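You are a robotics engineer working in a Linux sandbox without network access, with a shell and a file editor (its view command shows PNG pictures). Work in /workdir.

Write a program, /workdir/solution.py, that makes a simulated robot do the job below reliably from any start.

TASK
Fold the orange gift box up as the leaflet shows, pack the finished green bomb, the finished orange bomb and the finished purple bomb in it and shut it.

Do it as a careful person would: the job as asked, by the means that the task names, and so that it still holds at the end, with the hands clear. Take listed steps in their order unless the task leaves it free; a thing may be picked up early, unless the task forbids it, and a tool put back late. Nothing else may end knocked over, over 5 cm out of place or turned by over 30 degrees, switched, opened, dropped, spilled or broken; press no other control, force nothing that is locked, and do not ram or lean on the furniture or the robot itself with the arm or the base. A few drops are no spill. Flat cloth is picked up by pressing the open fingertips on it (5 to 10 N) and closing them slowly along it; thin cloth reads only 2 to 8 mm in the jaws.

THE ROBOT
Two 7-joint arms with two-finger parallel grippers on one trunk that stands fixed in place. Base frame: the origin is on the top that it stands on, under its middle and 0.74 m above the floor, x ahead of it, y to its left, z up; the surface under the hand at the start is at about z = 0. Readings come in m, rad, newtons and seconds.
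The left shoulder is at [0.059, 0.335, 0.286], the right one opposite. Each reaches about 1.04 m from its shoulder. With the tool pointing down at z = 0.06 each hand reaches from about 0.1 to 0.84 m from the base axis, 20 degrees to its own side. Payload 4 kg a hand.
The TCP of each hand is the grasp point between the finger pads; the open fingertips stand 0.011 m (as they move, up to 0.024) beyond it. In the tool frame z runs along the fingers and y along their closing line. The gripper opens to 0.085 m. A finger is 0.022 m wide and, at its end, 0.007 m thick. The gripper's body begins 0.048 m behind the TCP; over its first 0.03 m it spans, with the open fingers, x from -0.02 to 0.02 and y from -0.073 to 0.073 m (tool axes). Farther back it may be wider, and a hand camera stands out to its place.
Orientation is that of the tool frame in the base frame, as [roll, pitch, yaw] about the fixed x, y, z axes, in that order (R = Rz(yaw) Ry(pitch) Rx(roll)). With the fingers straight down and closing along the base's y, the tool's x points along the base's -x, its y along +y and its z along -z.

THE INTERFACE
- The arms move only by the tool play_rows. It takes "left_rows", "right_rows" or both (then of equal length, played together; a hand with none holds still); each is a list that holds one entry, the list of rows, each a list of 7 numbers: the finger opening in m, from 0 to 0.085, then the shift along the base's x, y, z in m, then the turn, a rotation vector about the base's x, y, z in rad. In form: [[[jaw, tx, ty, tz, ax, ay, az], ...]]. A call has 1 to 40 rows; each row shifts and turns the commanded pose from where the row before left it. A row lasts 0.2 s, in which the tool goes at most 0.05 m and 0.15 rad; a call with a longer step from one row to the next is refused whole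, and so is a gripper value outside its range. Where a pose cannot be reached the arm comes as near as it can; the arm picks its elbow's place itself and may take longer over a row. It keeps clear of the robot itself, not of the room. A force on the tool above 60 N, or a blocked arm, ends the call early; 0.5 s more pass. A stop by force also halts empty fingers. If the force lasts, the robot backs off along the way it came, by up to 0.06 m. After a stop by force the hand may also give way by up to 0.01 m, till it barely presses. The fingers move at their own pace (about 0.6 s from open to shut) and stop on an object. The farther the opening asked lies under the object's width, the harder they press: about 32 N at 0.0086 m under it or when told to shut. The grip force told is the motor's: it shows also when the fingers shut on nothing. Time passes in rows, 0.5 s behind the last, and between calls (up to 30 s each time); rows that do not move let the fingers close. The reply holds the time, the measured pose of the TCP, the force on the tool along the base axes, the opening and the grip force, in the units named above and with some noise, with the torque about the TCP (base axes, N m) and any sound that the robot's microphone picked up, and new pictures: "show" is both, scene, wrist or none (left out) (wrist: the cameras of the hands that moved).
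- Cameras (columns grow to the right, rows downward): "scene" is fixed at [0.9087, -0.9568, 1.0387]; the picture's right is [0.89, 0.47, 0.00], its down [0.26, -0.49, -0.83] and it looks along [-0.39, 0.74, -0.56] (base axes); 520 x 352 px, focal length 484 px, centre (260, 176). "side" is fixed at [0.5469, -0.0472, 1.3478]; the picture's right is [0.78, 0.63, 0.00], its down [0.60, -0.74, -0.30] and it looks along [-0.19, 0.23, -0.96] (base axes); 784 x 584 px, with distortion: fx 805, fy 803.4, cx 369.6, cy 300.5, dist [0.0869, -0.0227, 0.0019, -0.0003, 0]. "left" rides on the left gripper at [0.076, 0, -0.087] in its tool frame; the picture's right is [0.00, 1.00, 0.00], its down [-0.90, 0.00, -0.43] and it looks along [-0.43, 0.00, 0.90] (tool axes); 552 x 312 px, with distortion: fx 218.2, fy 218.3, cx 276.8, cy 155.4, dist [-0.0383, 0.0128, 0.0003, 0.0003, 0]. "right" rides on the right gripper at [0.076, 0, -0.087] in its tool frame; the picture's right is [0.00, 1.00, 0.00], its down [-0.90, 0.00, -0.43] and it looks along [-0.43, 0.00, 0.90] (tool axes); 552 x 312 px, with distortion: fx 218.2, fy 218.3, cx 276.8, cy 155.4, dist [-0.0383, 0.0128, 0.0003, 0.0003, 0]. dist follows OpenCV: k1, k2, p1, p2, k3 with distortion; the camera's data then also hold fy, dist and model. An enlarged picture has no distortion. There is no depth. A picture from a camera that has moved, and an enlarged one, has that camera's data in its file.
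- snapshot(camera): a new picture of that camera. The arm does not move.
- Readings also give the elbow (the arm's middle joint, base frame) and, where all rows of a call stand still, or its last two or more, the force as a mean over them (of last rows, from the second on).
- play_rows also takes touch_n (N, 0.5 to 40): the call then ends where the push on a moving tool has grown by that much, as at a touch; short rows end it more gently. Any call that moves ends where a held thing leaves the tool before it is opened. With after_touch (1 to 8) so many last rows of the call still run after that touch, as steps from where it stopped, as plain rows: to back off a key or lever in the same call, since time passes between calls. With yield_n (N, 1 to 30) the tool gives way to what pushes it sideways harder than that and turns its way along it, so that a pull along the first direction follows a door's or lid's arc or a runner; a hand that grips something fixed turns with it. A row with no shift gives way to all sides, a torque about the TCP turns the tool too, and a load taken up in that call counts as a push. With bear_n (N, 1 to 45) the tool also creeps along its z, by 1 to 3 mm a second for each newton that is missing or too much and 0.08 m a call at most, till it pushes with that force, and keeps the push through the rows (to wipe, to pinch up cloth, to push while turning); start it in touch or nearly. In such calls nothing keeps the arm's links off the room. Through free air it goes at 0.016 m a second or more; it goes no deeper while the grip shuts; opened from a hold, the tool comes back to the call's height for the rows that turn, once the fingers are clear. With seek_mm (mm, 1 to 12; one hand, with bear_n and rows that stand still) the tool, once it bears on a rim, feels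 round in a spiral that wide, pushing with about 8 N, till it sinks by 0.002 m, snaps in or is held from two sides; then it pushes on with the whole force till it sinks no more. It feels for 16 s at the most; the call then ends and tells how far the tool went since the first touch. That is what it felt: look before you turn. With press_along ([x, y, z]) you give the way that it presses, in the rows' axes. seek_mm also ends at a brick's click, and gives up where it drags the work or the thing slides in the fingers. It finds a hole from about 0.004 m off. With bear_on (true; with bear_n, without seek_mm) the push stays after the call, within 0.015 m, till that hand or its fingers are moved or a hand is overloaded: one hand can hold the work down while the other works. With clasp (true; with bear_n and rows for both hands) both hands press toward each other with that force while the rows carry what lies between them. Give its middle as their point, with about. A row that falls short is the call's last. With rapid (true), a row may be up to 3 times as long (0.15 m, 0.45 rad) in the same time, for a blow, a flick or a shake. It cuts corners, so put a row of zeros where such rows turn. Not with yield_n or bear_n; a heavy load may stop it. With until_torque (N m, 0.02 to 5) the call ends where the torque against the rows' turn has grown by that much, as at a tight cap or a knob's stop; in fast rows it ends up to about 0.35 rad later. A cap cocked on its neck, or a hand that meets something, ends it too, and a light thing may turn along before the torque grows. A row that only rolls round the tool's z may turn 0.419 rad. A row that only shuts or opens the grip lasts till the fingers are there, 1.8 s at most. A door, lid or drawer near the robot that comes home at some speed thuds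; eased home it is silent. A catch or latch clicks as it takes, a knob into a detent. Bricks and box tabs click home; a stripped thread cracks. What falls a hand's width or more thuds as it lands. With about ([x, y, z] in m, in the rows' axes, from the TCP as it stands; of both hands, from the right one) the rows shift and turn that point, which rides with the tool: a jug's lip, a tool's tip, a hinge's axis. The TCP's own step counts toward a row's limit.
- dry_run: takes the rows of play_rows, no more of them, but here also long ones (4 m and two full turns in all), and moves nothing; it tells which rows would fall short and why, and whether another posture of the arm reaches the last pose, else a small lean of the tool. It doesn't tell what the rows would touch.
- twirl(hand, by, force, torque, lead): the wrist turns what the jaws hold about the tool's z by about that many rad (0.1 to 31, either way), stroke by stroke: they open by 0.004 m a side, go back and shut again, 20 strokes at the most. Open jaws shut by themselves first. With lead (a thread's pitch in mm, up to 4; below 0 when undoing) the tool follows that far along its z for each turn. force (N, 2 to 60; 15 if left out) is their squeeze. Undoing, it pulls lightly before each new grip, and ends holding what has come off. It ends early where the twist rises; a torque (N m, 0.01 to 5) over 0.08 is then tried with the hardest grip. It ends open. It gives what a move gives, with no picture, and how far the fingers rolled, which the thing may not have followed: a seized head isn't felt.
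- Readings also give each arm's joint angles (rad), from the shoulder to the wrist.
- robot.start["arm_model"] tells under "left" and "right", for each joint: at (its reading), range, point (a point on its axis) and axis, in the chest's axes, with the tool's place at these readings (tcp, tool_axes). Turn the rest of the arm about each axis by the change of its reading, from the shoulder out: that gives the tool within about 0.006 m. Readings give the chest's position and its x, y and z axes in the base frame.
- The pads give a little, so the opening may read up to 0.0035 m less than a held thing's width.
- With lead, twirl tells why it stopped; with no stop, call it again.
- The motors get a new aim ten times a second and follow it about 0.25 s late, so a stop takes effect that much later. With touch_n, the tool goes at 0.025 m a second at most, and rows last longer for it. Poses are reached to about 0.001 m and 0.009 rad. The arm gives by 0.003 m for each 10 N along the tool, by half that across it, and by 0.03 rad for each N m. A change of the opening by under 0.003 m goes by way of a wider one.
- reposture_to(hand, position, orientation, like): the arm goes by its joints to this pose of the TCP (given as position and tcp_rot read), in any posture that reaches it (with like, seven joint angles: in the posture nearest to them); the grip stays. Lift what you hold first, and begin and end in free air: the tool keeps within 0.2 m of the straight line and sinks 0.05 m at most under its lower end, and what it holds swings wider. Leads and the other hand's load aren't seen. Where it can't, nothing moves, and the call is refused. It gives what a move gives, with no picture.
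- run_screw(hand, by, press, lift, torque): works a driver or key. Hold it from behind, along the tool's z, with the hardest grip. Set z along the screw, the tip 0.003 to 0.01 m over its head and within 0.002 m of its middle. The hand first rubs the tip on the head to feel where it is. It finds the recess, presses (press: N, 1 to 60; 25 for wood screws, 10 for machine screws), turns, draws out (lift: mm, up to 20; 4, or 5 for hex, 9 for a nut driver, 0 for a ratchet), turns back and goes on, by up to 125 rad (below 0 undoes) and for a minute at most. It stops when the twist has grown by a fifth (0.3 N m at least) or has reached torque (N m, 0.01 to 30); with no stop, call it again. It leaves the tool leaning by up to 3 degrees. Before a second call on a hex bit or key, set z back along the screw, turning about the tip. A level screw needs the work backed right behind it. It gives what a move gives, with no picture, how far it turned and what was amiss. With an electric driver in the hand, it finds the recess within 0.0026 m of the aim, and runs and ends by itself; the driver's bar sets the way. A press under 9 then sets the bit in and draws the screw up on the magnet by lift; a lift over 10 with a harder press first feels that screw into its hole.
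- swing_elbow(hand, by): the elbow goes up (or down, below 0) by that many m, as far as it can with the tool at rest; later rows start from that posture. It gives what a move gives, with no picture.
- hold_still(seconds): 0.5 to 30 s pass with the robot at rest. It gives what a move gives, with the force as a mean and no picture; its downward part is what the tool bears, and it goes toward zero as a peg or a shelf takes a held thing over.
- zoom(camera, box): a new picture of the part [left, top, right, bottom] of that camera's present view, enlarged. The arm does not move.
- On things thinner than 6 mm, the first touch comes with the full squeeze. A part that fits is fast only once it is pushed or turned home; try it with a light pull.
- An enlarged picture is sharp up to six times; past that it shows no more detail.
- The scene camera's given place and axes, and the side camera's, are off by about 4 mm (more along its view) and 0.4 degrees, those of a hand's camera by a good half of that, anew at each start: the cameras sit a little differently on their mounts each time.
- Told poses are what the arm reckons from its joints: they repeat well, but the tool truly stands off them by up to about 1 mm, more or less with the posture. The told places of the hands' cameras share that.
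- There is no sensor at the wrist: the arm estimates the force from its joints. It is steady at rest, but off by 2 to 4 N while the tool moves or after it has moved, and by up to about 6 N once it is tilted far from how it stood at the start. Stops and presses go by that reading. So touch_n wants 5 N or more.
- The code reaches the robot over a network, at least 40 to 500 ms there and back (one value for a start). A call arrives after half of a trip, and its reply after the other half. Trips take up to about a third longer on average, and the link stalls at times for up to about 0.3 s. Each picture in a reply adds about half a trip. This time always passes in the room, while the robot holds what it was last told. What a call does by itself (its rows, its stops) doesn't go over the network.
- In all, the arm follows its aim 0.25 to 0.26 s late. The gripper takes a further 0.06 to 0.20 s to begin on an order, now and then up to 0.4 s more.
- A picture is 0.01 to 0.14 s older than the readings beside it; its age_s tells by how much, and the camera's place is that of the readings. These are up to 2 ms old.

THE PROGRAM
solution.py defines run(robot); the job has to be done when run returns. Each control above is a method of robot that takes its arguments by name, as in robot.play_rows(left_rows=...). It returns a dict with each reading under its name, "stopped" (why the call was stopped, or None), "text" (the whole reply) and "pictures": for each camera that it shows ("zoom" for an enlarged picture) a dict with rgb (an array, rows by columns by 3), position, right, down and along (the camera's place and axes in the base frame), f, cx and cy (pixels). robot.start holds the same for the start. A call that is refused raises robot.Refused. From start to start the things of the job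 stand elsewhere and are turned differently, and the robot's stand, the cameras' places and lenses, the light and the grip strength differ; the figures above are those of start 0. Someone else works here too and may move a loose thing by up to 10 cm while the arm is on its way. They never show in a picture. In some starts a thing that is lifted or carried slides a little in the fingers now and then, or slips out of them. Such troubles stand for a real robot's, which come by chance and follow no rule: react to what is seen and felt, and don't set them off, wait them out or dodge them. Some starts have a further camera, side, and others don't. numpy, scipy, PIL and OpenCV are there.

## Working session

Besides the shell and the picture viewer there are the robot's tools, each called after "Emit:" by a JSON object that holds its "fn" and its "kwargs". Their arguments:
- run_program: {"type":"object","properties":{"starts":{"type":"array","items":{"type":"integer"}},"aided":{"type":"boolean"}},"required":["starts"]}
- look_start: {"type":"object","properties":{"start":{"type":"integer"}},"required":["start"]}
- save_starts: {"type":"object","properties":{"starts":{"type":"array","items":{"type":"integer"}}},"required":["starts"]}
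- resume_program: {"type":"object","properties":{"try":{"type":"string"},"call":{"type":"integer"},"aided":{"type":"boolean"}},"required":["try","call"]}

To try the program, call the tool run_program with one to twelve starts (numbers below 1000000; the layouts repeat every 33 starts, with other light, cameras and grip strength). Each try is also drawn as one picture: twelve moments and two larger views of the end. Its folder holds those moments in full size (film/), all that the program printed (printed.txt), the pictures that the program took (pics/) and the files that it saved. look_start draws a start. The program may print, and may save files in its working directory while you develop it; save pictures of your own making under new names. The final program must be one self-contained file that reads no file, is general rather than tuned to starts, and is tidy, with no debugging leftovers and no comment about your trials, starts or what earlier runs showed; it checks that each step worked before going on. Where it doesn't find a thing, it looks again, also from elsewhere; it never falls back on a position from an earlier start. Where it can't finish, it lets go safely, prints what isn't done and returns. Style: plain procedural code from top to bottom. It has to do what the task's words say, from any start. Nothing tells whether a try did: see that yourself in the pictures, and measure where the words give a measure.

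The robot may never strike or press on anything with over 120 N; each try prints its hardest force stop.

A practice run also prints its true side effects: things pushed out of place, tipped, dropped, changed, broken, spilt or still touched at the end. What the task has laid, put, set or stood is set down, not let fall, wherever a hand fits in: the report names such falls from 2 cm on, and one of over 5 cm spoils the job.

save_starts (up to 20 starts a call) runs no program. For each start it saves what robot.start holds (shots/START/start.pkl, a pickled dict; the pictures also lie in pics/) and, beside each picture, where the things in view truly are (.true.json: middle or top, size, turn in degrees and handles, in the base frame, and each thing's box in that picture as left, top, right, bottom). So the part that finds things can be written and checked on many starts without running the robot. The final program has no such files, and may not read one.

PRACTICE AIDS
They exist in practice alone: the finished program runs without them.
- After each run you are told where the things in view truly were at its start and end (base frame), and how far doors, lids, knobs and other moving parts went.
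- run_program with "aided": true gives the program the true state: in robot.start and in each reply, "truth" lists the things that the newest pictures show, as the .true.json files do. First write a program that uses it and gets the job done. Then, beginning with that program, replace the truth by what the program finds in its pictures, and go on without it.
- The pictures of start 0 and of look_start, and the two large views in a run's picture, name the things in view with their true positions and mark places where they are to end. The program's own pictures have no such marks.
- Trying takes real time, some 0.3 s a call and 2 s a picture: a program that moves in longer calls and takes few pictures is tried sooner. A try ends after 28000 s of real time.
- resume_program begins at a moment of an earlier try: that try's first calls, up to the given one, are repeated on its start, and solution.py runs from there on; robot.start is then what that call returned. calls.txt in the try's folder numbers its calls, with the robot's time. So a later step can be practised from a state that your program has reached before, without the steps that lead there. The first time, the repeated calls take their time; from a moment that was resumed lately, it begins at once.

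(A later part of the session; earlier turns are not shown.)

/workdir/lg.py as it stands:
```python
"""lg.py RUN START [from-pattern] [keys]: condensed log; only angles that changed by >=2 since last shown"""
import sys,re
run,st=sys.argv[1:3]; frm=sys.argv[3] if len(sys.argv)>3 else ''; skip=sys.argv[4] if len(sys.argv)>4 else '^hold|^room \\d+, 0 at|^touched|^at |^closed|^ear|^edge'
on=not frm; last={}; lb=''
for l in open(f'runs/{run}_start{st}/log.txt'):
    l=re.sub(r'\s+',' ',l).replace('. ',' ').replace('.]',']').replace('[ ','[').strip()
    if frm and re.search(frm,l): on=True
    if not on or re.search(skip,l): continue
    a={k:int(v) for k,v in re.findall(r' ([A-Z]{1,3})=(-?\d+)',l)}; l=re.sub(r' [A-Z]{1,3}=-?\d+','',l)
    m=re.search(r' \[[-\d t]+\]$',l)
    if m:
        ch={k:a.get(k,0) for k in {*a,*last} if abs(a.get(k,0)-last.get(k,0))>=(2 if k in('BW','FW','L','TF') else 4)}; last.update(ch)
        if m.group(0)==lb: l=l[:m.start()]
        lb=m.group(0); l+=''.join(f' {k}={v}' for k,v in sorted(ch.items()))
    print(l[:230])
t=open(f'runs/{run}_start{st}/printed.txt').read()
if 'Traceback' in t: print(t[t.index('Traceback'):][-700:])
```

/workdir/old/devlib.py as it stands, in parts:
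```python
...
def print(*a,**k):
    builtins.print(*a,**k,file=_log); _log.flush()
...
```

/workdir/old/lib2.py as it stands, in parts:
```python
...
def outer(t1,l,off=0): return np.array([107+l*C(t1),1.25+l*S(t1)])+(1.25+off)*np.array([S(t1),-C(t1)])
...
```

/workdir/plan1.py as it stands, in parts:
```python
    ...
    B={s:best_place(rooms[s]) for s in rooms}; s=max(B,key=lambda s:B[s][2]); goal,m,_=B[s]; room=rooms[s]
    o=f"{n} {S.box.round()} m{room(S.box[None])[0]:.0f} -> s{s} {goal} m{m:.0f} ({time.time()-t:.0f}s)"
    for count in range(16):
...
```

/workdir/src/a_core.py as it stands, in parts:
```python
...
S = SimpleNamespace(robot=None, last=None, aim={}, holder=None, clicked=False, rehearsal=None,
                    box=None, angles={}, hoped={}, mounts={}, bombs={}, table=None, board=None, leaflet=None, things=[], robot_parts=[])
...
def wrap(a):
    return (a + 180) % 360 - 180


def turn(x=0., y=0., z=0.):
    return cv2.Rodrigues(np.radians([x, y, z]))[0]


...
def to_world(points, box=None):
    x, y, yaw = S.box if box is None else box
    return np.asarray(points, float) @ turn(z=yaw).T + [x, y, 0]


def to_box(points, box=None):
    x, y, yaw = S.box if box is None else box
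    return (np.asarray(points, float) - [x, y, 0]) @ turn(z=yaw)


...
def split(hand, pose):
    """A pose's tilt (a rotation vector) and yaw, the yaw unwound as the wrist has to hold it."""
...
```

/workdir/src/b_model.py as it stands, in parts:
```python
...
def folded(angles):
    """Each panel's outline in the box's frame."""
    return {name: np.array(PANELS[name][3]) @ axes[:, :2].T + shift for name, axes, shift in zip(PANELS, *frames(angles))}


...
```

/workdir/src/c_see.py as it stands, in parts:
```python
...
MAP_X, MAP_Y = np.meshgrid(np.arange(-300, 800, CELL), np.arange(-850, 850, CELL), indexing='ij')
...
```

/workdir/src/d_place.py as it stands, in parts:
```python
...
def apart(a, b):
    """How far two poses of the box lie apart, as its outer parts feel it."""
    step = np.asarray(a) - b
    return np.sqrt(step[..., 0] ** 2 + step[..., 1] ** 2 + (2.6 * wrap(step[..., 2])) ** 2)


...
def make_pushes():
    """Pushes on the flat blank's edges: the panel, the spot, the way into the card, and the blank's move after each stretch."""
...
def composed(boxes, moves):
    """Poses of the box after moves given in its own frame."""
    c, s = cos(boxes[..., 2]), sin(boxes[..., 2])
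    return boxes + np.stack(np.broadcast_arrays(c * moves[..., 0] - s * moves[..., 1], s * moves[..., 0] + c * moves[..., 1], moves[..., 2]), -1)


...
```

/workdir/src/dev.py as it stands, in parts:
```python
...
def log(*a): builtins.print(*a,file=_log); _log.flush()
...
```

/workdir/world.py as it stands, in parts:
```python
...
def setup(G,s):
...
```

```bash
cd /workdir && cat world.py plan4.py plan5.py; cat res.py
```

```text
"""true layouts for offline planning"""
import json,glob,numpy as np
def loadG():
    G={}; exec(''.join(open(f).read() for f in sorted(glob.glob('src/[a-y]_*.py'))),G)
    for k in 'dbg dbg_note dbg_stop dbg_view dbg_look log'.split(): G[k]=lambda *a,**k:None
    return G
TAB={int(k):v for k,v in json.load(open('tables.json')).items()}
TAB.update({2:[0,432,-660],23:[0,476,-404],28:[-45,372,-505],29:[-45,372,-505],18:[0,730,-500],30:[0,730,-520]})
def truth(s):
    d={}
    for f in glob.glob(f'shots/{s}/pics/*.true.json'):
        for t in json.load(open(f))['things']: d[t['name']]=t
    return d
def setup(G,s):
    S=G['S']; d=truth(s); X,Y=G['MAP_X'],G['MAP_Y']; cos,sin=G['cos'],G['sin']
    def rect(cx,cy,a,hu,hv): return (abs((X-cx)*cos(a)+(Y-cy)*sin(a))<hu)&(abs(-(X-cx)*sin(a)+(Y-cy)*cos(a))<hv)
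    a,e,v0=TAB[s][:3]; a=round(a/45)*45; u,v=e-400,v0+550
    S.table=-G['distance_from'](rect(u*cos(a)-v*sin(a),u*sin(a)+v*cos(a),a,400,550))
    B={c:1000*np.array(d[f'finished {c} bomb']['centre']) for c in('green','orange','purple')}; S.bombs=B; w=B['purple']-B['green']
    S.things=[(np.min([G['disc'](*p[:2],30) for p in B.values()],0),74),(G['distance_from'](rect(*B['orange'][:2],G['angle_of'](*w[:2]),140,60)),13)]
    if s in(18,30): cx,cy,a={18:(571,-46,-104),30:(568,135,-94)}[s]; S.things.append((G['distance_from'](rect(cx,cy,a,215,90)),280))
    S.robot_parts=[(np.minimum(np.minimum(G['disc'](60,330,55),G['disc'](60,-330,55)),G['disc'](0,0,35)),400)]
    b=d['orange gift box']; S.box=np.array([1000*b['centre'][0],1000*b['centre'][1],b['yaw']])
    for h in G['HANDS']: S.aim[h]=G['ready'](1)
    S.last={h+k:v for h in G['HANDS'] for k,v in(('_position',[0,0,0]),('_tcp_rot',[0,0,0]),('_finger_gap',0))}
from plan2 import *
def no_ready(side): return at(side,60,0,260)
def either(*rooms): return lambda b,least=-np.inf: np.max([r(b,least) for r in rooms],0)
def every(*rooms): return lambda b,least=-np.inf: np.min([r(b,least) for r in rooms],0)
if __name__=='__main__':
  for n in map(int,sys.argv[1:]):
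    setup(G,n); S.angles={}; print('layout',n,S.box.round())
    G['ready']=no_ready
    R={}
    for side in (1,-1):
        R['crease',side]=room_for([(hold_back_wall,side),(crease_front_wall,side,6),(crease_back_wall,side)],[{}, {'back': 25}])
        R['front',side]=room_for([(hold_side_flap,side),(fold_front_wall,side,158)],[{'back':90}])
        R['back',side]=room_for([(hold_side_flap,side),(stand_back_wall,side),(fold_back_wall,side,159)],[{'back': 25}, {'back': 60}, {'back': 155, 'lid': -10}])
    for ks in (('back','crease','front'),('back','front'),('back','crease')):
        room=every(*[either(R[k,1],R[k,-1]) for k in ks])
        L=lattice(range(100,520,10),range(-360,361,12),range(-175,180,7)); m=room(L,-12); out=[]
        for i in np.argsort(-m):
            if m[i]<-12 or len(out)>3: break
            if all(apart(L[i],L[j])>120 for j in out): out.append(i)
        print(ks)
        for i in out: print('  ',L[i],'m%.0f'%m[i],' | '.join(f'{k}{s} {why(R[k,s],L[i])}' for k in ks for s in [max((1,-1),key=lambda s:R[k,s](L[i][None])[0])]),flush=True)
from plan4 import *
def put(B):
    X,Y=MAP_X,MAP_Y; w=B['purple']-B['green']; a=angle_of(*w[:2]); cx,cy=B['orange'][:2]
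    S.things[:2]=[(np.min([disc(*p[:2],30) for p in B.values()],0),74),(distance_from((abs((X-cx)*cos(a)+(Y-cy)*sin(a))<140)&(abs(-(X-cx)*sin(a)+(Y-cy)*cos(a))<60)),13)]
if __name__=='__main__':
  for n in map(int,sys.argv[1:]):
    setup(G,n); S.angles={}; print('layout',n,S.box.round(),[p[:2].round() for p in S.bombs.values()])
    R={}
    for side in (1,-1):
        R['crease',side]=room_for([(hold_back_wall,side),(crease_front_wall,side,6),(crease_back_wall,side)],[{}, {'back': 25}])
        R['front',side]=room_for([(hold_side_flap,side),(fold_front_wall,side,158)],[{'back':90}])
        R['back',side]=room_for([(hold_side_flap,side),(stand_back_wall,side),(fold_back_wall,side,159)],[{'back': 25}, {'back': 60}, {'back': 155, 'lid': -10}])
    ks=('back','crease','front'); room=every(*[either(R[k,1],R[k,-1]) for k in ks])
    w=S.bombs['purple']-S.bombs['green']; a0=angle_of(*w[:2])
    for a,d in [(0,0)]+[(a0+k*90,d) for k in range(4) for d in(40,90,140)]:
        if d and (cos(a-45)<-.3 if n not in(18,30) else sin(a)>.3): continue
        B={c:p+[d*cos(a),d*sin(a),0] for c,p in S.bombs.items()}; put(B)
        b,m,_=best_place(room)
        print('  %4.0f %3d'%(wrap(a),d),'on table %.0f'%min(on_map(S.table,*p[:2]) for p in B.values()),b,'m%.0f'%m,' | '.join(f'{k}{s} {why(R[k,s],b)}' for k in ks for s in [max((1,-1),key=lambda s:R[k,s](b[None])[0])]),flush=True)
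def refresh():
    for cam in ('scene','left','right'): dbg_note(S.robot.snapshot(camera=cam))
def setup(robot):
    begin(robot); dbg_note(robot.start); refresh(); true_box()
    for X,Y,Z in ((0,50,140),(0,-50,50),(100,0,60),(-100,0,60)): dbg_look(X,Y,Z,40)
    st=true_state(); S.box=st['box']; S.angles=st['angles']; S.bombs=st['bombs']
    for h in HANDS: S.aim[h]=S.aim[h][0],S.aim[h][1],max(0,round(S.aim[h][2]))
    S.angles={'front':91,'back':85,**S.angles}
    dbg('start'); log('missing',[k for k in NAMES if k not in S.angles])
```

```bash
cd /workdir && ls runs/057_start46 runs | head -120; ls old; grep -n "def roll_side" -A42 runs/057_start46/solution.py 2>/dev/null | head -60; cat plan2.py
```

```text
runs:
003_start0
004_start5
005_start7
006_start7
007_start7
008_start7
009_start7
010_start7
011_start7
012_start7
013_start7
014_start7
015_start7
016_start7
017_start7
018_start7
019_start7
020_start7
021_start7
022_start7
023_start7
024_start7
025_start7
026_start7
027_start7
028_start7
029_start7
030_start7
031_start7
032_start7
033_start7
034_start7
035_start7
036_start7
037_start7
038_start7
039_start7
040_start7
041_start7
042_start7
043_start7
044_start7
045_start7
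046_start2
047_start10
047_start15
047_start2
048_start18
048_start23
048_start25
048_start28
048_start30
048_start7
049_start0
049_start16
049_start6
049_start7
050_start0
050_start10
050_start6
051_start6
052_start6
053_start6
054_start6
055_start10
056_start10
057_start46
057_start47
057_start51
057_start54
057_start55
057_start58
057_start59
057_start63
058_start6
059_start10
060_start67
060_start68
060_start69
060_start71
060_start75
060_start76
060_start77
060_start81
060_start86
060_start89
060_start93
060_start97

runs/057_start46:
calls.txt
film
film.png
log.txt
pics
printed.txt
rec.pkl
solution.py
d_fold_045.py
devlib.py
e1.py
e2.py
e3.py
e4.py
e5.py
e6.py
f_shut_043.py
f_shut_045.py
f_shut_057.py
lib2.py
t.py
475:def roll_side(side):
476-    """Stand a creased side flap up and roll its inner wall over the ears until the tab sits in its slot."""
477-    def rolling(roll):
478-        """The inner finger bears on the inner wall; from 90 degrees on the outer one backs the outer wall."""
479-        d = np.interp(roll, [0, 90, 150, 180], [42, 44, 44, 35])
480-        X = 107 - 5.9 * sin(roll / 2) - d * sin(roll) + 1.25 * cos(roll)
481-        Z = 69.75 + 5.9 * cos(roll / 2) + d * cos(roll) + 1.25 * sin(roll)
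482-        lean = np.interp(roll, [0, 30, 80, 145, 175], [0, 0, 28, 8, 0])
483-        corner = np.interp(roll + lean, [0, 45, 70, 90, 110], [13, 11, 7, 4, 0])
484-        gap = np.interp(roll, [0, 40, 80], [0, 70, 76]) if roll <= 80 else (108.5 + np.interp(roll, [80, 120], [10, 0]) - X) / cos(lean)
485-        return at(side, X, -10, Z, lean=lean, gap=gap, y=gap / 2 + corner)
486-
487-    hand = arm(side)
488-    move(hand, [at(side, 270, -10, 130), at(side, 270, -10, 10)]
489-         + [at(side, 107 + 137 * cos(a), -10, max(137 * sin(a) - 22, 6), y=13) for a in range(8, 89, 4)])
490-    dbg('edge', hand)
491-    for rolls in (range(10, 81, 10), range(90, 121, 10), range(130, 151, 5), range(155, 166, 5), range(170, 181, 5)):
492-        move(hand, [rolling(a) for a in rolls])
493-    dbg('rolled', hand)
494-    S.clicked = False
495-    for Z in (35, 24, 14):
496-        move(hand, [(at(side, 104, -10, Z, gap=14), 3), (at(side, 104, -10, Z), 6)])
497-        move(hand, [(at(side, 104, -10, Z - 9), 5)])
498-        dbg('down', hand)
499-        if S.clicked:
500-            break
501-    move(hand, [(at(side, 104, -10, 26, gap=26), 3), at(side, 104, -10, 110, gap=26), at(side, 150, -50, 160, gap=26), ready(side)])
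502-
503-
504-def fold_wing(side, top):
505-    """Sweep a wing of the lid forward and press it over, so that it stays turned inward."""
506-    def pose(X, Y):
507-        return at(side, X, Y, 112, lean=52, fwd=10)
508-
509-    def push(a):
510-        along, off = 47, 11 * abs(cos(a)) + 4.5 * abs(sin(a)) + 1.25
511-        return pose(96.3 + along * cos(a) + off * sin(a), 51 - along * sin(a) + off * cos(a))
512-
513-    hand = arm(side)
514-    move(hand, [pose(200, 0), pose(195, 95), pose(150, 95)] + [push(a) for a in np.linspace(-20, top, 16)])
515-    wait(5)
516-    move(hand, [push(a) for a in np.arange(top - 13, 70, -13)] + [pose(200, -10), ready(side)])
517-
"""offline: best place per stage, with binding limits"""
from world import *; import time,sys,cv2
G=loadG(); globals().update({k:v for k,v in G.items() if not k.startswith('__')})
def stages(side):
    W={'front':90,'back':90}; E={**W,**ears((1,-1),(1,-1),90)}
    def sw(s): return {('outer',s):90,('top',s):90,('inner',s):90}
    F={**E,**sw(1),**sw(-1)}; P={**F,('wing',1):100,('wing',-1):100,'lid':-25,'tuck':45}
    def side_room(s,A): return room_for([(hold_floor,s,36,16,4),(crease_side,s,7),(square_front_wall,s),(square_back_wall,s,88),(roll_side,s,False)],[A,{**A,('outer',s):50}])
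    return dict(
     walls=room_for([(hold_back_wall,-side),(crease_front_wall,-side,6),(crease_back_wall,-side),(hold_side_flap,side),(stand_back_wall,side),(fold_back_wall,side,159),(fold_front_wall,side,158)],[{}, {'back': 25}, {'back': 60}, {'back': 155, 'lid': -10}]),
     crease=room_for([(hold_back_wall,-side),(crease_front_wall,-side,6),(crease_back_wall,-side)],[{}, {'back': 25}]),
     stand=room_for([(hold_side_flap,side),(stand_back_wall,side),(fold_back_wall,side,159),(fold_front_wall,side,158)],[{}, {'back': 25}, {'back': 60}, {'back': 155, 'lid': -10}]),
     ears=room_for([(hold_floor,side),(fold_ears,side,{1:165,-1:165})],[W]), side1=side_room(side,E), side2=side_room(side,{**E,**sw(-side)}),
     wing=room_for([(hold_floor,side,22,50),(fold_wing,side,171)],[F]), tuck=room_for([(hold_floor,side,22,50),(crease_tuck,side)],[F,{**F,'lid':-58}]),
     pack=room_for([(reach_in,1),(reach_in,-1),(bend_lid,side,-28,45),(shut_lid,side,25,68)],[P]))
def why(room,box):
    lim=[c.cell_contents for c in room.__closure__ if isinstance(c.cell_contents,list)][0]
    return ' '.join('%s%.0f'%(f.__name__[0],f(box[None],*a)[0]) for f,*a in lim)
if __name__=='__main__':
  for n in map(int,sys.argv[2:]):
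    setup(G,n); S.angles={}; print('layout',n,S.box.round(),[p[:2].round() for p in S.bombs.values()])
    if sys.argv[1]=='free': S.things=[(disc(0,0,-1000),0)]+S.things[2:]
    for side in (1,-1):
        for k,room in stages(side).items():
            b,m,_=best_place(room); print(f'  {side:2} {k:6} {b} m{m:.0f} | {why(room,b)}',flush=True)
```

```bash
cd /workdir && cat > draw1.py <<'EOF'
from plan4 import *
def canvas():
    im=np.full(MAP_X.shape+(3,),90,np.uint8); im[S.table>0]=230
    for d,h in S.things+S.robot_parts: im[d<0]=(200,120,60) if h>100 else (60,160,60) if h>20 else (100,170,210)
    return cv2.resize(im,None,fx=2,fy=2,interpolation=cv2.INTER_NEAREST)
def blank(im,box,angles,col,t=1):
    for o in folded(angles).values():
        w=to_world(o,box); cv2.polylines(im,[np.int32(np.c_[(w[:,1]+850)/2,(w[:,0]+300)/2])],True,col,t)
def fin(im,txt):
    im=np.ascontiguousarray(im[::-1,::-1][20:480,100:750]); cv2.putText(im,txt,(5,20),0,.6,(0,0,255),2); return im
if __name__=='__main__':
    ims=[]
    for n in (14,25,28,29,18,30):
        setup(G,n); im=canvas(); blank(im,S.box,{},(0,100,255)); ims.append(fin(im,f'{n} {S.box.round()}'))
    cv2.imwrite('v/a.png',np.vstack([np.hstack(ims[i:i+2]) for i in (0,2,4)]))
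EOF
python3 draw1.py
```

```text
(no output)
```

View /workdir/v/a.png

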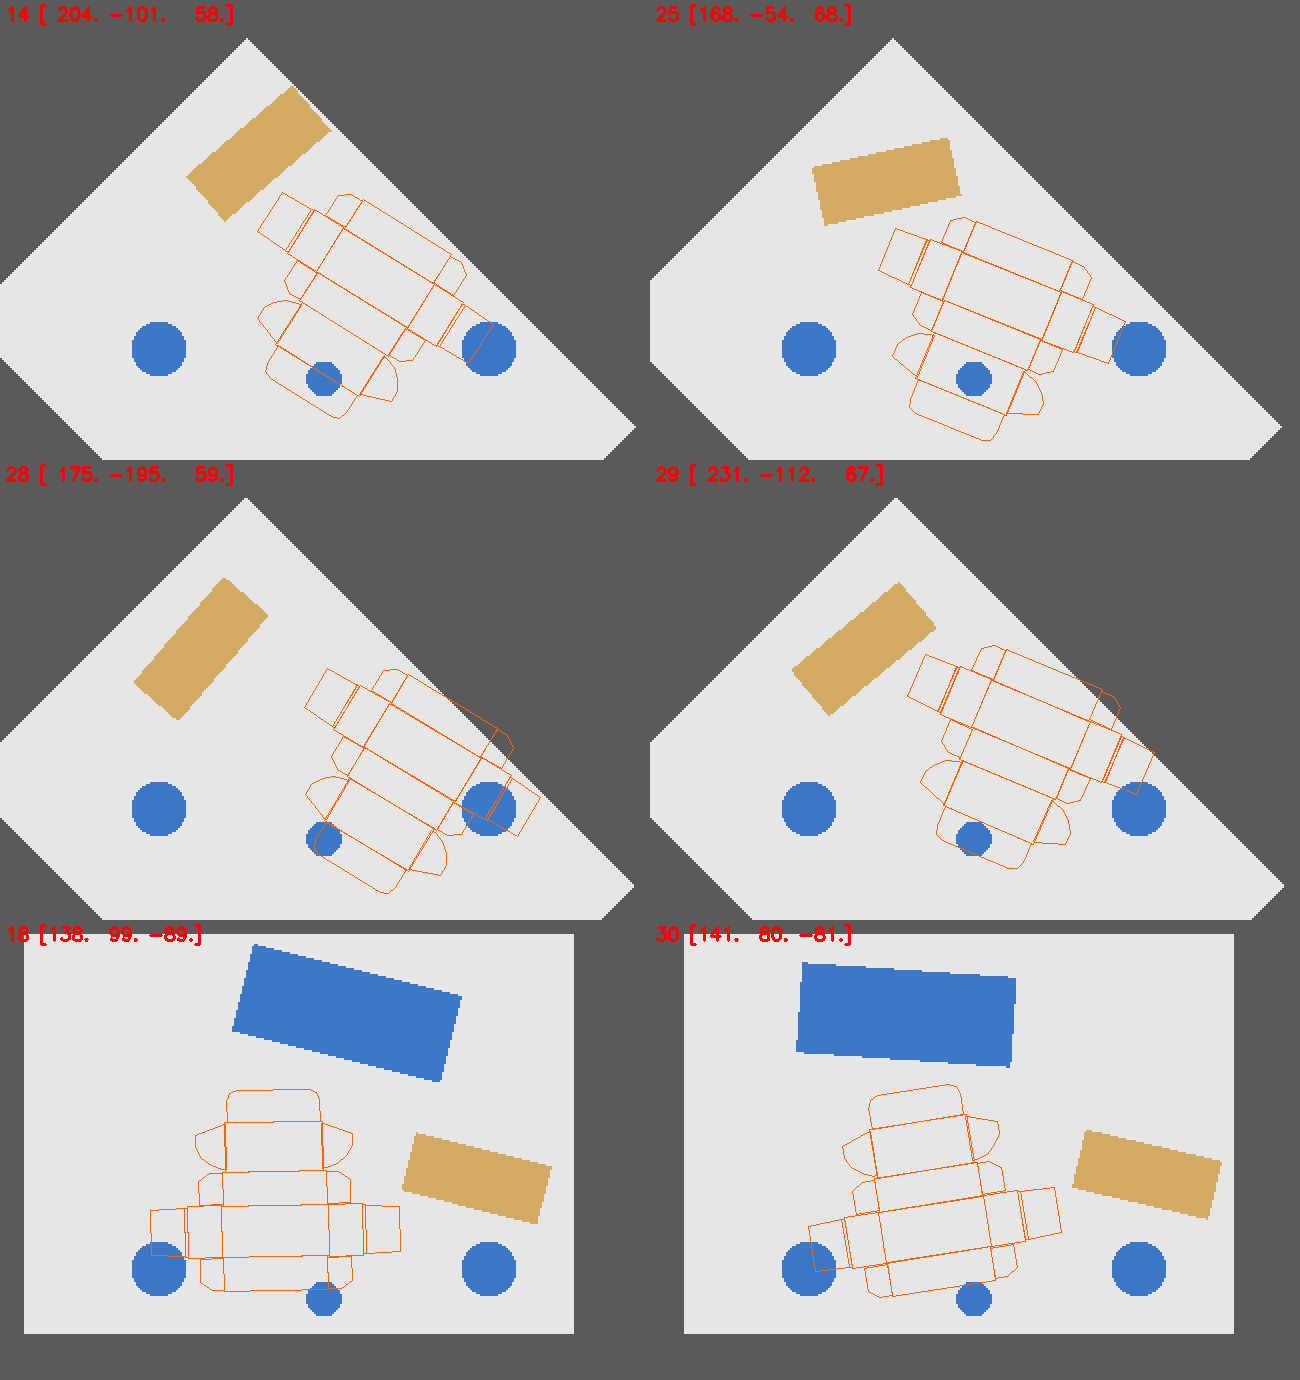

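```bash
cd /workdir && for n in 67 68 75 76 86 93; do echo "== $n"; grep -E "^pushed|^room|^carried" runs/060_start$n/log.txt | sed -E 's/ +/ /g; s/ [lr] \[[^]]*\] F\[[^]]*\] g[0-9]+//; s/ [A-Z]+=-?[0-9]+//g' | grep -v ", 0 at" | cut -c1-90; done; for n in 47 58 51 63; do echo "== 057 $n"; python3 lg.py 057 $n | grep -E "^pushed|^room|FAILED|STOP" | cut -c1-150 | head -16; done
```

```text
== 67
room -143, 26 at [ 375. -206. 88.] [263 -156 58] 
pushed to [ 306.5 -149.9 62.1] [305 -151 63] 
pushed to [ 402.5 -128.3 82. ] [404 -130 80] 
pushed to [ 376.1 -199.4 86.5] [376 -190 84] 
room -22, 25 at [ 395. -240. 85.] [375 -194 83]
carried to [ 395. -240. 85.] [394 -240 85]
room -51, 30 at [ 355. -188. 92.] [396 -240 85]
carried to [ 355. -188. 92.] [356 -187 92]
== 68
room -55, 22 at [ 355. -212. 82.] [229 -287 95] 
pushed to [ 289.8 -313.4 63.8] [297 -317 68] 
pushed to [ 320.5 -208.1 88.5] [335 -228 82] 
pushed to [ 341. -212.7 86.5] [339 -213 85] 
pushed to [ 353.4 -214.3 81.9] [356 -215 83] 
room -24, 28 at [ 340. -194. 89.] [355 -219 81]
carried to [ 340. -194. 89.] [338 -194 89]
room -48, 13 at [ 360. -126. 95.] [350 -204 89]
carried to [ 360. -126. 95.] [359 -125 95]
room 6, 13 at [ 365. -120. 95.] [360 -122 97]
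== 75
room -41, 26 at [ 375. -206. 88.] [231 -213 112] 
pushed to [ 283. -215.9 87.7] [286 -223 89] 
pushed to [ 363.4 -240. 80.3] [363 -239 81] 
pushed to [ 372.1 -210.9 86.4] [371 -222 84] 
pushed to [ 375.8 -207. 88.4] [373 -210 87] 
room 3, 30 at [ 405. -272. 88.] [371 -215 85]
carried to [ 405. -272. 88.] [405 -271 88]
room -72, 30 at [ 335. -206. 92.] [406 -269 88]
carried to [ 335. -206. 92.] [336 -205 92]
room -2, 44 at [ 360. -214. 88.] [345 -209 92]
carried to [ 360. -214. 88.] [359 -214 88]
room -1, 31 at [ 345. -192. 91.] [359 -213 88]
carried to [ 345. -192. 91.] [346 -191 91]
room -34, 26 at [395. -66. 98.] [349 -192 90]
carried to [395. -66. 98.] [393 -66 98]
== 76
room -41, 11 at [ 325. -194. 85.] [182 -135 119] 
pushed to [ 191.5 -178.2 116.7] [194 -169 117] 
pushed to [ 212.1 -203.6 104.1] [217 -196 109] 
pushed to [ 293.5 -183.9 100.2] [285 -183 102] 
pushed to [ 323.4 -199. 83.6] [324 -199 85] 
room 7, 11 at [ 325. -200. 85.] [321 -204 85 t23]
room 7, 11 at [ 325. -200. 85.] [324 -206 83]
room -38, 27 at [ 280. -254. 65.] [323 -206 83]
carried to [ 280. -254. 65.] [279 -255 65]
room -37, 28 at [ 275. -246. 89.] [279 -256 66]
carried to [ 275. -246. 89.] [275 -246 89]
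room -12, 29 at [ 290. -288. 102.] [276 -248 89]
carried to [ 290. -288. 102.] [293 -290 102]
== 86
room -63, 22 at [ 355. -212. 82.] [262 -105 122] 
pushed to [ 348.2 -126. 83.2] [351 -125 85] 
pushed to [ 362. -208.2 82.1] [364 -197 84] 
room 7, 26 at [ 340. -220. 75.] [362 -202 82]
carried to [ 340. -220. 75.] [339 -220 75]
room -27, 33 at [ 325. -200. 89.] [339 -220 75]
carried to [ 325. -200. 89.] [325 -199 89]
room 8, 28 at [ 335. -208. 92.] [326 -201 89]
carried to [ 335. -208. 92.] [334 -207 92]
== 93
room -44, 26 at [ 375. -206. 88.] [312 -199 120] 
pushed to [ 370.9 -204.6 87.1] [376 -215 89] 
room -9, 27 at [ 400. -226. 82.] [375 -220 87]
carried to [ 400. -226. 82.] [400 -225 82]
room -50, 30 at [ 355. -188. 92.] [401 -225 82]
carried to [ 355. -188. 92.] [354 -187 92]
room -49, 26 at [395. -66. 98.] [369 -199 91]
carried to [395. -66. 98.] [396 -66 98]
== 057 47
room -197, 8 at [250 -20 162] [204 -101 58]
pushed to [152.1 -31.4 100.4] r [228 -64 130] F[-0 0 0] g0 [153 -45 81]
STOP a pose is out of reach left hand out of reach, approached as far as the arm can: row 18 (row 18: the arm would meet the robot's body; short by 0.
FAILED creasing the front wall: a pose is out of reach
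room -193, 8 at [250 -20 162]
STOP a pose is out of reach left hand out of reach, approached as far as the arm can: row 18 (row 18: the arm would meet the robot's body; short by 0.
FAILED creasing the front wall: a pose is out of reach
room -193, 8 at [250 -20 162]
STOP a pose is out of reach left hand out of reach, approached as far as the arm can: row 18 (row 18: the arm would meet the robot's body; short by 0.
FAILED creasing the front wall: a pose is out of reach
room -193, 8 at [250 -20 162]
STOP a pose is out of reach left hand out of reach, approached as far as the arm can: row 18 (row 18: the arm would meet the robot's body; short by 0.
FAILED creasing the front wall: a pose is out of reach
room -193, 8 at [250 -20 162]
STOP a pose is out of reach left hand out of reach, approached as far as the arm can: row 18 (row 18: the arm would meet the robot's body; short by 0.
FAILED creasing the front wall: a pose is out of reach
== 057 58
room -218, -3 at [230 -46 155] [168 -54 68]
pushed to [107.2 -15.2 99.4] r [188 -65 131] F[0 0 1] g0 [102 -23 97]
STOP a pose is out of reach left hand out of reach, approached as far as the arm can: row 19 (row 19: the arm would meet the robot's body; short by 0.
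FAILED creasing the front wall: a pose is out of reach
room -165, -3 at [230 -46 155]
STOP a pose is out of reach left hand out of reach, approached as far as the arm can: row 19 (row 19: the arm would meet the robot's body; short by 0.
FAILED creasing the front wall: a pose is out of reach
room -165, -3 at [230 -46 155]
STOP a pose is out of reach left hand out of reach, approached as far as the arm can: row 19 (row 19: the arm would meet the robot's body; short by 0.
FAILED creasing the front wall: a pose is out of reach
room -165, -3 at [230 -46 155]
STOP a pose is out of reach left hand out of reach, approached as far as the arm can: row 19 (row 19: the arm would meet the robot's body; short by 0.
FAILED creasing the front wall: a pose is out of reach
room -165, -3 at [230 -46 155]
STOP a pose is out of reach left hand out of reach, approached as far as the arm can: row 19 (row 19: the arm would meet the robot's body; short by 0.
FAILED creasing the front wall: a pose is out of reach
== 057 51
room -110, -3 at [230 66 35] [138 99 -89]
pushed to [118.5 164.9 -58 ] l [172 180 131] F[0 1 -0] g0 [135 174 -71]
pushed to [128.4 211.2 -31 ] l [109 245 132] F[0 0 -1] g0 [113 252 -49]
pushed to [194.7 281.3 -6.6] l [228 -59 132] F[-0 0 -0] g0 [191 285 -25]
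pushed to [142.7 219.6 -22.9] l [44 295 132] F[-0 1 -0] g0 [154 238 -24]
pushed to [139.6 215.2 -27.1] l [44 296 131] F[-1 1 -2] g0 [143 217 -26]
pushed to [258.3 182.4 11.7] r [-168 -86 130] F[0 0 0] g0 [263 188 5]
pushed to [226.2 136.1 -0 ] l [138 215 131] F[0 0 -1] g0 [241 141 2]
pushed to [291 89.1 33.4] r [-188 64 129] F[-0 -0 -0] g0 [288 82 31]
pushed to [242.1 66.3 39.9] r [169 83 130] F[1 0 -2] g0 [249 60 39]
STOP a pose is out of reach left hand out of reach, approached as far as the arm can: row 21 (row 21: the arm would meet the robot's body; short by 0.
FAILED creasing the front wall: a pose is out of reach
room -35, -3 at [230 66 35]
pushed to [236.2 65.5 35.2] l [-79 -135 130] F[1 1 -2] g0 [236 63 37]
pushed to [229.6 65.8 35.1] l [-78 -136 128] F[1 -0 -0] g0 [232 64 36]
room -7, -3 at [230 66 35]
== 057 63
room -174, -5 at [170 66 -11] [141 80 -81]
pushed to [100.5 47.1 -66.2] r [-141 217 130] F[0 0 1] g0 [105 67 -73]
pushed to [185.9 76.7 -31.5] l [228 -63 131] F[3 0 -1] g0 [196 88 -45]
pushed to [180.9 64.7 -45.7] l [-45 299 131] F[2 2 -1] g0 [185 69 -46]
STOP a pose is out of reach right hand out of reach, approached as far as the arm can: row 4 (row 4: the arm would meet the other arm; short by 0.01 m
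FAILED creasing the front wall: a pose is out of reach [165 32 -37]
STOP a pose is out of reach right hand out of reach, approached as far as the arm can: row 4 (row 4: the arm would meet the other arm; short by 0.011 
room -65, -5 at [170 66 -11]
pushed to [143.1 58.6 -30.7] l [168 84 131] F[3 0 -0] g0 [148 55 -33]
pushed to [177.1 68.4 -19.4] l [187 -64 129] F[3 2 -0] g0 [177 74 -23]
pushed to [168.5 76.9 -14.7] r [111 245 130] F[1 0 1] g0 [168 78 -18]
pushed to [170.7 68.1 -12.9] r [-227 61 130] F[0 1 0] g0 [168 71 -15]
pushed to [169.5 66.1 -12.4] r [-227 60 131] F[1 -0 1] g0 [168 68 -14]
STOP a pose is out of reach left hand out of reach, approached as far as the arm can: row 24 (row 24: the arm would meet the robot's body; short by 0.
FAILED creasing the front wall: a pose is out of reach
room -22, -5 at [170 66 -11]
```

```bash
cd /workdir && cat > fitpush.py <<'EOF'
from plan4 import *
import re,glob
P=make_pushes(); M=np.array([p[3] for p in P]); D=[]
for f in sorted(glob.glob('runs/0[56][07]_start*/log.txt')):
    cur=None
    for l in open(f):
        t=re.search(r'\[(-?\d+) (-?\d+) (-?\d+)( t\d+)?\]( [A-Z]|\s*$)',l)
        if not t: continue
        true=np.array(list(map(float,t.groups()[:3])))
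        if l.startswith('pushed') and cur is not None and not t.group(4):
            pred=np.array(list(map(float,re.search(r'\[([^\]]*)\]',l).group(1).split())))
            fin=np.array(list(map(float,re.search(r' [lr] \[([^\]]*)\]',l).group(1).split())))
            e=apart(composed(cur,M),pred)+np.array([np.linalg.norm((p[1]-13*p[2]-fin)[:2]) for p in P])[:,None]
            j,k=np.unravel_index(e.argmin(),e.shape)
            if e.min()<16: D.append((f[5:17],cur,P[j][1],P[j][2],composed(cur,M[j,:k+1]),true,j%3-1))
        cur=true
print(len(D))
def simulate(box,spot,normal,boxes,c,my,mu):
    path=np.array([to_world(spot,b)[:2] for b in boxes]); path=np.concatenate([np.linspace(a,b,5)[:-1] for a,b in zip(path,path[1:])]+[path[-1:]])
    b=box.copy(); n=normal[:2]; t=np.array([-n[1],n[0]])
    for p,q in zip(path,path[1:]):
        R=turn(z=b[2])[:2,:2]; r=(p-b[:2])@R-[0,my]; v=(q-p)@R; rp=np.array([-r[1],r[0]])
        A=np.eye(2)+np.outer(rp,rp)/c**2; f=np.linalg.solve(A,v)
        if f@n<=0 and v@n<=0: continue
        if abs(f@t)>mu*(f@n): f=n+mu*np.sign(f@t)*t; f*=max(v@n,0)/max((A@f)@n,1e-3)
        w=rp@f/c**2; b[:2]+=R@(f+w*np.array([my,0])); b[2]+=np.degrees(w)
    return b
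def err(p): return np.array([apart(simulate(d[1],d[2],d[3],d[4],*p),d[5]) for d in D])
for mu in (.2,.3,.5,1):
    r=optimize.minimize(lambda p:err([*p,mu]).mean(),[170,50],method='Nelder-Mead',options=dict(xatol=1,fatol=.05,initial_simplex=[[170,50],[200,50],[170,70]])); print(mu,r.x,r.fun,np.quantile(err([*r.x,mu]),[.5,.9,1]))
print('now',np.mean([apart(d[4][-1],d[5]) for d in D]),np.quantile([apart(d[4][-1],d[5]) for d in D],[.5,.9,1]))
for d in D:
    if apart(d[4][-1],d[1])>70: print(d[0],d[1],d[2][:2],d[3][:2].round(1),d[6],'turn %.0f got %.0f'%(d[4][-1][2]-d[1][2],wrap(d[5][2]-d[1][2])),(to_box([*d[5][:2],0],d[4][-1])[:2]).round())
EOF
python3 fitpush.py
```

```text
34
0.2 [ -1.65405273 -26.7590332 ] 328.3390058505315 [302.59578533 638.60740293 797.29875538]
0.3 [  0.18501282 -21.33460999] 328.48195597236304 [305.62553649 638.49939938 794.73985342]
0.5 [  0.10018706 -34.83274639] 329.2803126763899 [298.77943136 638.74545672 801.1102729 ]
1 [ -0.28045863 -29.98556152] 331.3789731850143 [300.94474856 638.66249189 798.82287214]
now 342.6005028387402 [323.499351   652.07612946 771.1893222 ]
050_start0/l [319. 187. 115.] [ 45. 282.] [ 0. -1.] 0 turn -9 got -5 [11. 14.]
057_start47/ [ 204. -101.   58.] [228. -47.] [0. 1.] -1 turn 42 got 72 [-46. -69.]
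057_start51/ [138.  99. -89.] [158. 179.] [-1.  0.] 0 turn 31 got -140 [16. 53.]
057_start51/ [143. 217. -26.] [-151.5  -84. ] [1. 0.] -1 turn 38 got 156 [-472. -176.]
057_start54/ [296. 146. 101.] [ 45. 282.] [ 0. -1.] -1 turn 3 got -1 [2. 2.]
057_start58/ [168. -54.  68.] [188. -49.] [0. 1.] 0 turn 31 got 63 [-62. -72.]
057_start59/ [ 182.  -82. -151.] [-188.  -49.] [-0.  1.] -1 turn -36 got -81 [410. -54.]
057_start59/ [ 240. -223.  167.] [151.5 -84. ] [-1.  0.] 1 turn -30 got -38 [236.  -9.]
057_start59/ [ 386. -216.   87.] [-248.5  -28. ] [1. 0.] 1 turn 5 got 173 [125. 623.]
060_start68/ [ 229. -287.   95.] [188.  49.] [ 0. -1.] 1 turn -31 got 36 [298. 256.]
060_start71/ [339. 110.  88.] [151.5  84. ] [-1.  0.] 0 turn 8 got 42 [112. 168.]
060_start75/ [ 231. -213.  112.] [188.  49.] [ 0. -1.] 1 turn -24 got 19 [275. 105.]
060_start81/ [ 275. -306.   68.] [-151.5  -84. ] [1. 0.] 1 turn 23 got 63 [118. 435.]
060_start86/ [ 262. -105.  122.] [188.  49.] [ 0. -1.] 0 turn -39 got 8 [171. 182.]
060_start89/ [290. 143.  70.] [-45. 282.] [-0. -1.] 0 turn 12 got 60 [102. 455.]
060_start93/ [ 312. -199.  120.] [228.  47.] [ 0. -1.] 1 turn -33 got 11 [259. 159.]
060_start97/ [252. -91.  78.] [151.5  84. ] [-1.  0.] 1 turn -3 got 53 [229. 151.]
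```

```bash
cd /workdir && sed -i 's|t=re.search(r.\\\[(-?\\d+) (-?\\d+) (-?\\d+)( t\\d+)?\\\]( \[A-Z\]|t=re.search(r'"'"'\\[(-?\\d+) (-?\\d+) (-?\\d+)( t\\d+)?\\]( [A-Z]+=|' fitpush.py && grep -n "t=re.search" fitpush.py && python3 fitpush.py
```

```text
7:        t=re.search(r'\[(-?\d+) (-?\d+) (-?\d+)( t\d+)?\]( [A-Z]+=|\s*$)',l)
83
0.2 [165.75744629  47.07580566] 12.878986187289264 [ 8.6261359  24.74841382 53.15338851]
0.3 [166.94828987  39.12526131] 13.461442876326842 [ 9.91722664 24.78844839 55.31202932]
0.5 [166.24845505  44.26145554] 13.569204779819326 [ 9.94531766 24.60379411 56.35875997]
1 [166.24845505  44.26145554] 13.569204779819326 [ 9.94531766 24.60379411 56.35875997]
now 15.083608478515423 [10.40983674 34.31909844 63.85728896]
050_start0/l [319. 187. 115.] [ 45. 282.] [ 0. -1.] 0 turn -9 got -5 [11. 14.]
050_start10/ [ 197. -176.  117.] [135. 201.] [-0.3 -0.9] -1 turn -7 got -9 [5. 1.]
050_start10/ [ 276. -192.  108.] [188.  49.] [ 0. -1.] 1 turn -24 got -23 [-6. -3.]
050_start6/l [ 366. -244.   68.] [-248.5  -28. ] [1. 0.] 0 turn 16 got 9 [ -3. -19.]
057_start46/ [321. -65. 119.] [248.5  28. ] [-1.  0.] 1 turn -26 got -15 [53. -1.]
057_start46/ [ 382. -133.  104.] [248.5  28. ] [-1.  0.] 1 turn -12 got -11 [8. 0.]
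057_start47/ [ 204. -101.   58.] [228. -47.] [0. 1.] -1 turn 42 got 23 [-14.   2.]
057_start51/ [138.  99. -89.] [158. 179.] [-1.  0.] 0 turn 31 got 18 [ 1. 19.]
057_start51/ [135. 174. -71.] [ 94. 245.] [-1.  0.] -1 turn 40 got 22 [-34.  27.]
057_start51/ [113. 252. -49.] [228. -47.] [0. 1.] -1 turn 42 got 24 [-4.  3.]
057_start51/ [191. 285. -25.] [ 45. 282.] [ 0. -1.] -1 turn 2 got 1 [ 3. 21.]
057_start51/ [143. 217. -26.] [-151.5  -84. ] [1. 0.] -1 turn 38 got 31 [6. 5.]
057_start51/ [241. 141.   2.] [-188.   49.] [-0. -1.] 0 turn 31 got 29 [-6. -4.]
057_start54/ [296. 146. 101.] [ 45. 282.] [ 0. -1.] -1 turn 3 got -1 [2. 2.]
057_start55/ [ 264. -177.  118.] [228.  47.] [ 0. -1.] 0 turn -34 got -31 [ 6. -5.]
057_start58/ [168. -54.  68.] [188. -49.] [0. 1.] 0 turn 31 got 29 [-7.  6.]
057_start59/ [ 182.  -82. -151.] [-188.  -49.] [-0.  1.] -1 turn -36 got -34 [-2.  2.]
057_start59/ [ 240. -223.  167.] [151.5 -84. ] [-1.  0.] 1 turn -30 got -24 [2. 7.]
057_start59/ [ 327. -258.  143.] [-151.5   84. ] [1. 0.] 0 turn -5 got -7 [-5. -3.]
057_start59/ [ 275. -211.  136.] [188.  49.] [ 0. -1.] 1 turn -38 got -35 [-5. -8.]
057_start59/ [ 386. -216.   87.] [-248.5  -28. ] [1. 0.] 1 turn 5 got 4 [ -5. -10.]
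057_start63/ [105.  67. -73.] [228. -47.] [0. 1.] 0 turn 41 got 28 [ 3. 15.]
060_start67/ [ 305. -151.   63.] [-135.  201.] [ 0.3 -0.9] 0 turn 19 got 17 [-1. -1.]
060_start67/ [ 404. -130.   80.] [248.5  28. ] [-1.  0.] -1 turn 6 got 4 [9. 1.]
060_start68/ [ 229. -287.   95.] [188.  49.] [ 0. -1.] 1 turn -31 got -27 [ 0. -8.]
060_start68/ [ 297. -317.   68.] [-248.5  -28. ] [1. 0.] 0 turn 20 got 14 [-19. -16.]
060_start69/ [ 390. -218.   81.] [-248.5  -28. ] [1. 0.] -1 turn 16 got 12 [2. 3.]
060_start71/ [339. 110.  88.] [151.5  84. ] [-1.  0.] 0 turn 8 got 3 [43.  3.]
060_start71/ [336.  33.  91.] [151.5  84. ] [-1.  0.] 0 turn 7 got 3 [22.  3.]
060_start71/ [337. -42.  94.] [248.5  28. ] [-1.  0.] -1 turn 10 got 5 [45. -5.]
060_start71/ [ 318. -114.   99.] [151.5  84. ] [-1.  0.] 1 turn -3 got -1 [23.  5.]
060_start75/ [ 231. -213.  112.] [188.  49.] [ 0. -1.] 1 turn -24 got -23 [-7. -3.]
060_start75/ [ 286. -223.   89.] [ 45. 282.] [ 0. -1.] 0 turn -9 got -8 [1. 0.]
060_start76/ [ 217. -196.  109.] [ 45. 282.] [ 0. -1.] 0 turn -9 got -7 [ 4. 10.]
060_start77/ [ 210. -262.   64.] [-45. 282.] [-0. -1.] 1 turn -3 got 0 [-5.  4.]
060_start77/ [ 305. -291.   64.] [-151.5  -84. ] [1. 0.] 0 turn 22 got 15 [ -4. -12.]
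060_start81/ [ 275. -306.   68.] [-151.5  -84. ] [1. 0.] 1 turn 23 got 16 [  1. -22.]
060_start86/ [ 262. -105.  122.] [188.  49.] [ 0. -1.] 0 turn -39 got -37 [ 1. -3.]
060_start86/ [ 351. -125.   85.] [151.5  84. ] [-1.  0.] 1 turn -3 got -1 [12. -1.]
060_start89/ [290. 143.  70.] [-45. 282.] [-0. -1.] 0 turn 12 got 12 [ 3. -0.]
060_start93/ [ 312. -199.  120.] [228.  47.] [ 0. -1.] 1 turn -33 got -31 [-10.  -5.]
060_start97/ [252. -91.  78.] [151.5  84. ] [-1.  0.] 1 turn -3 got -1 [15. -1.]
```

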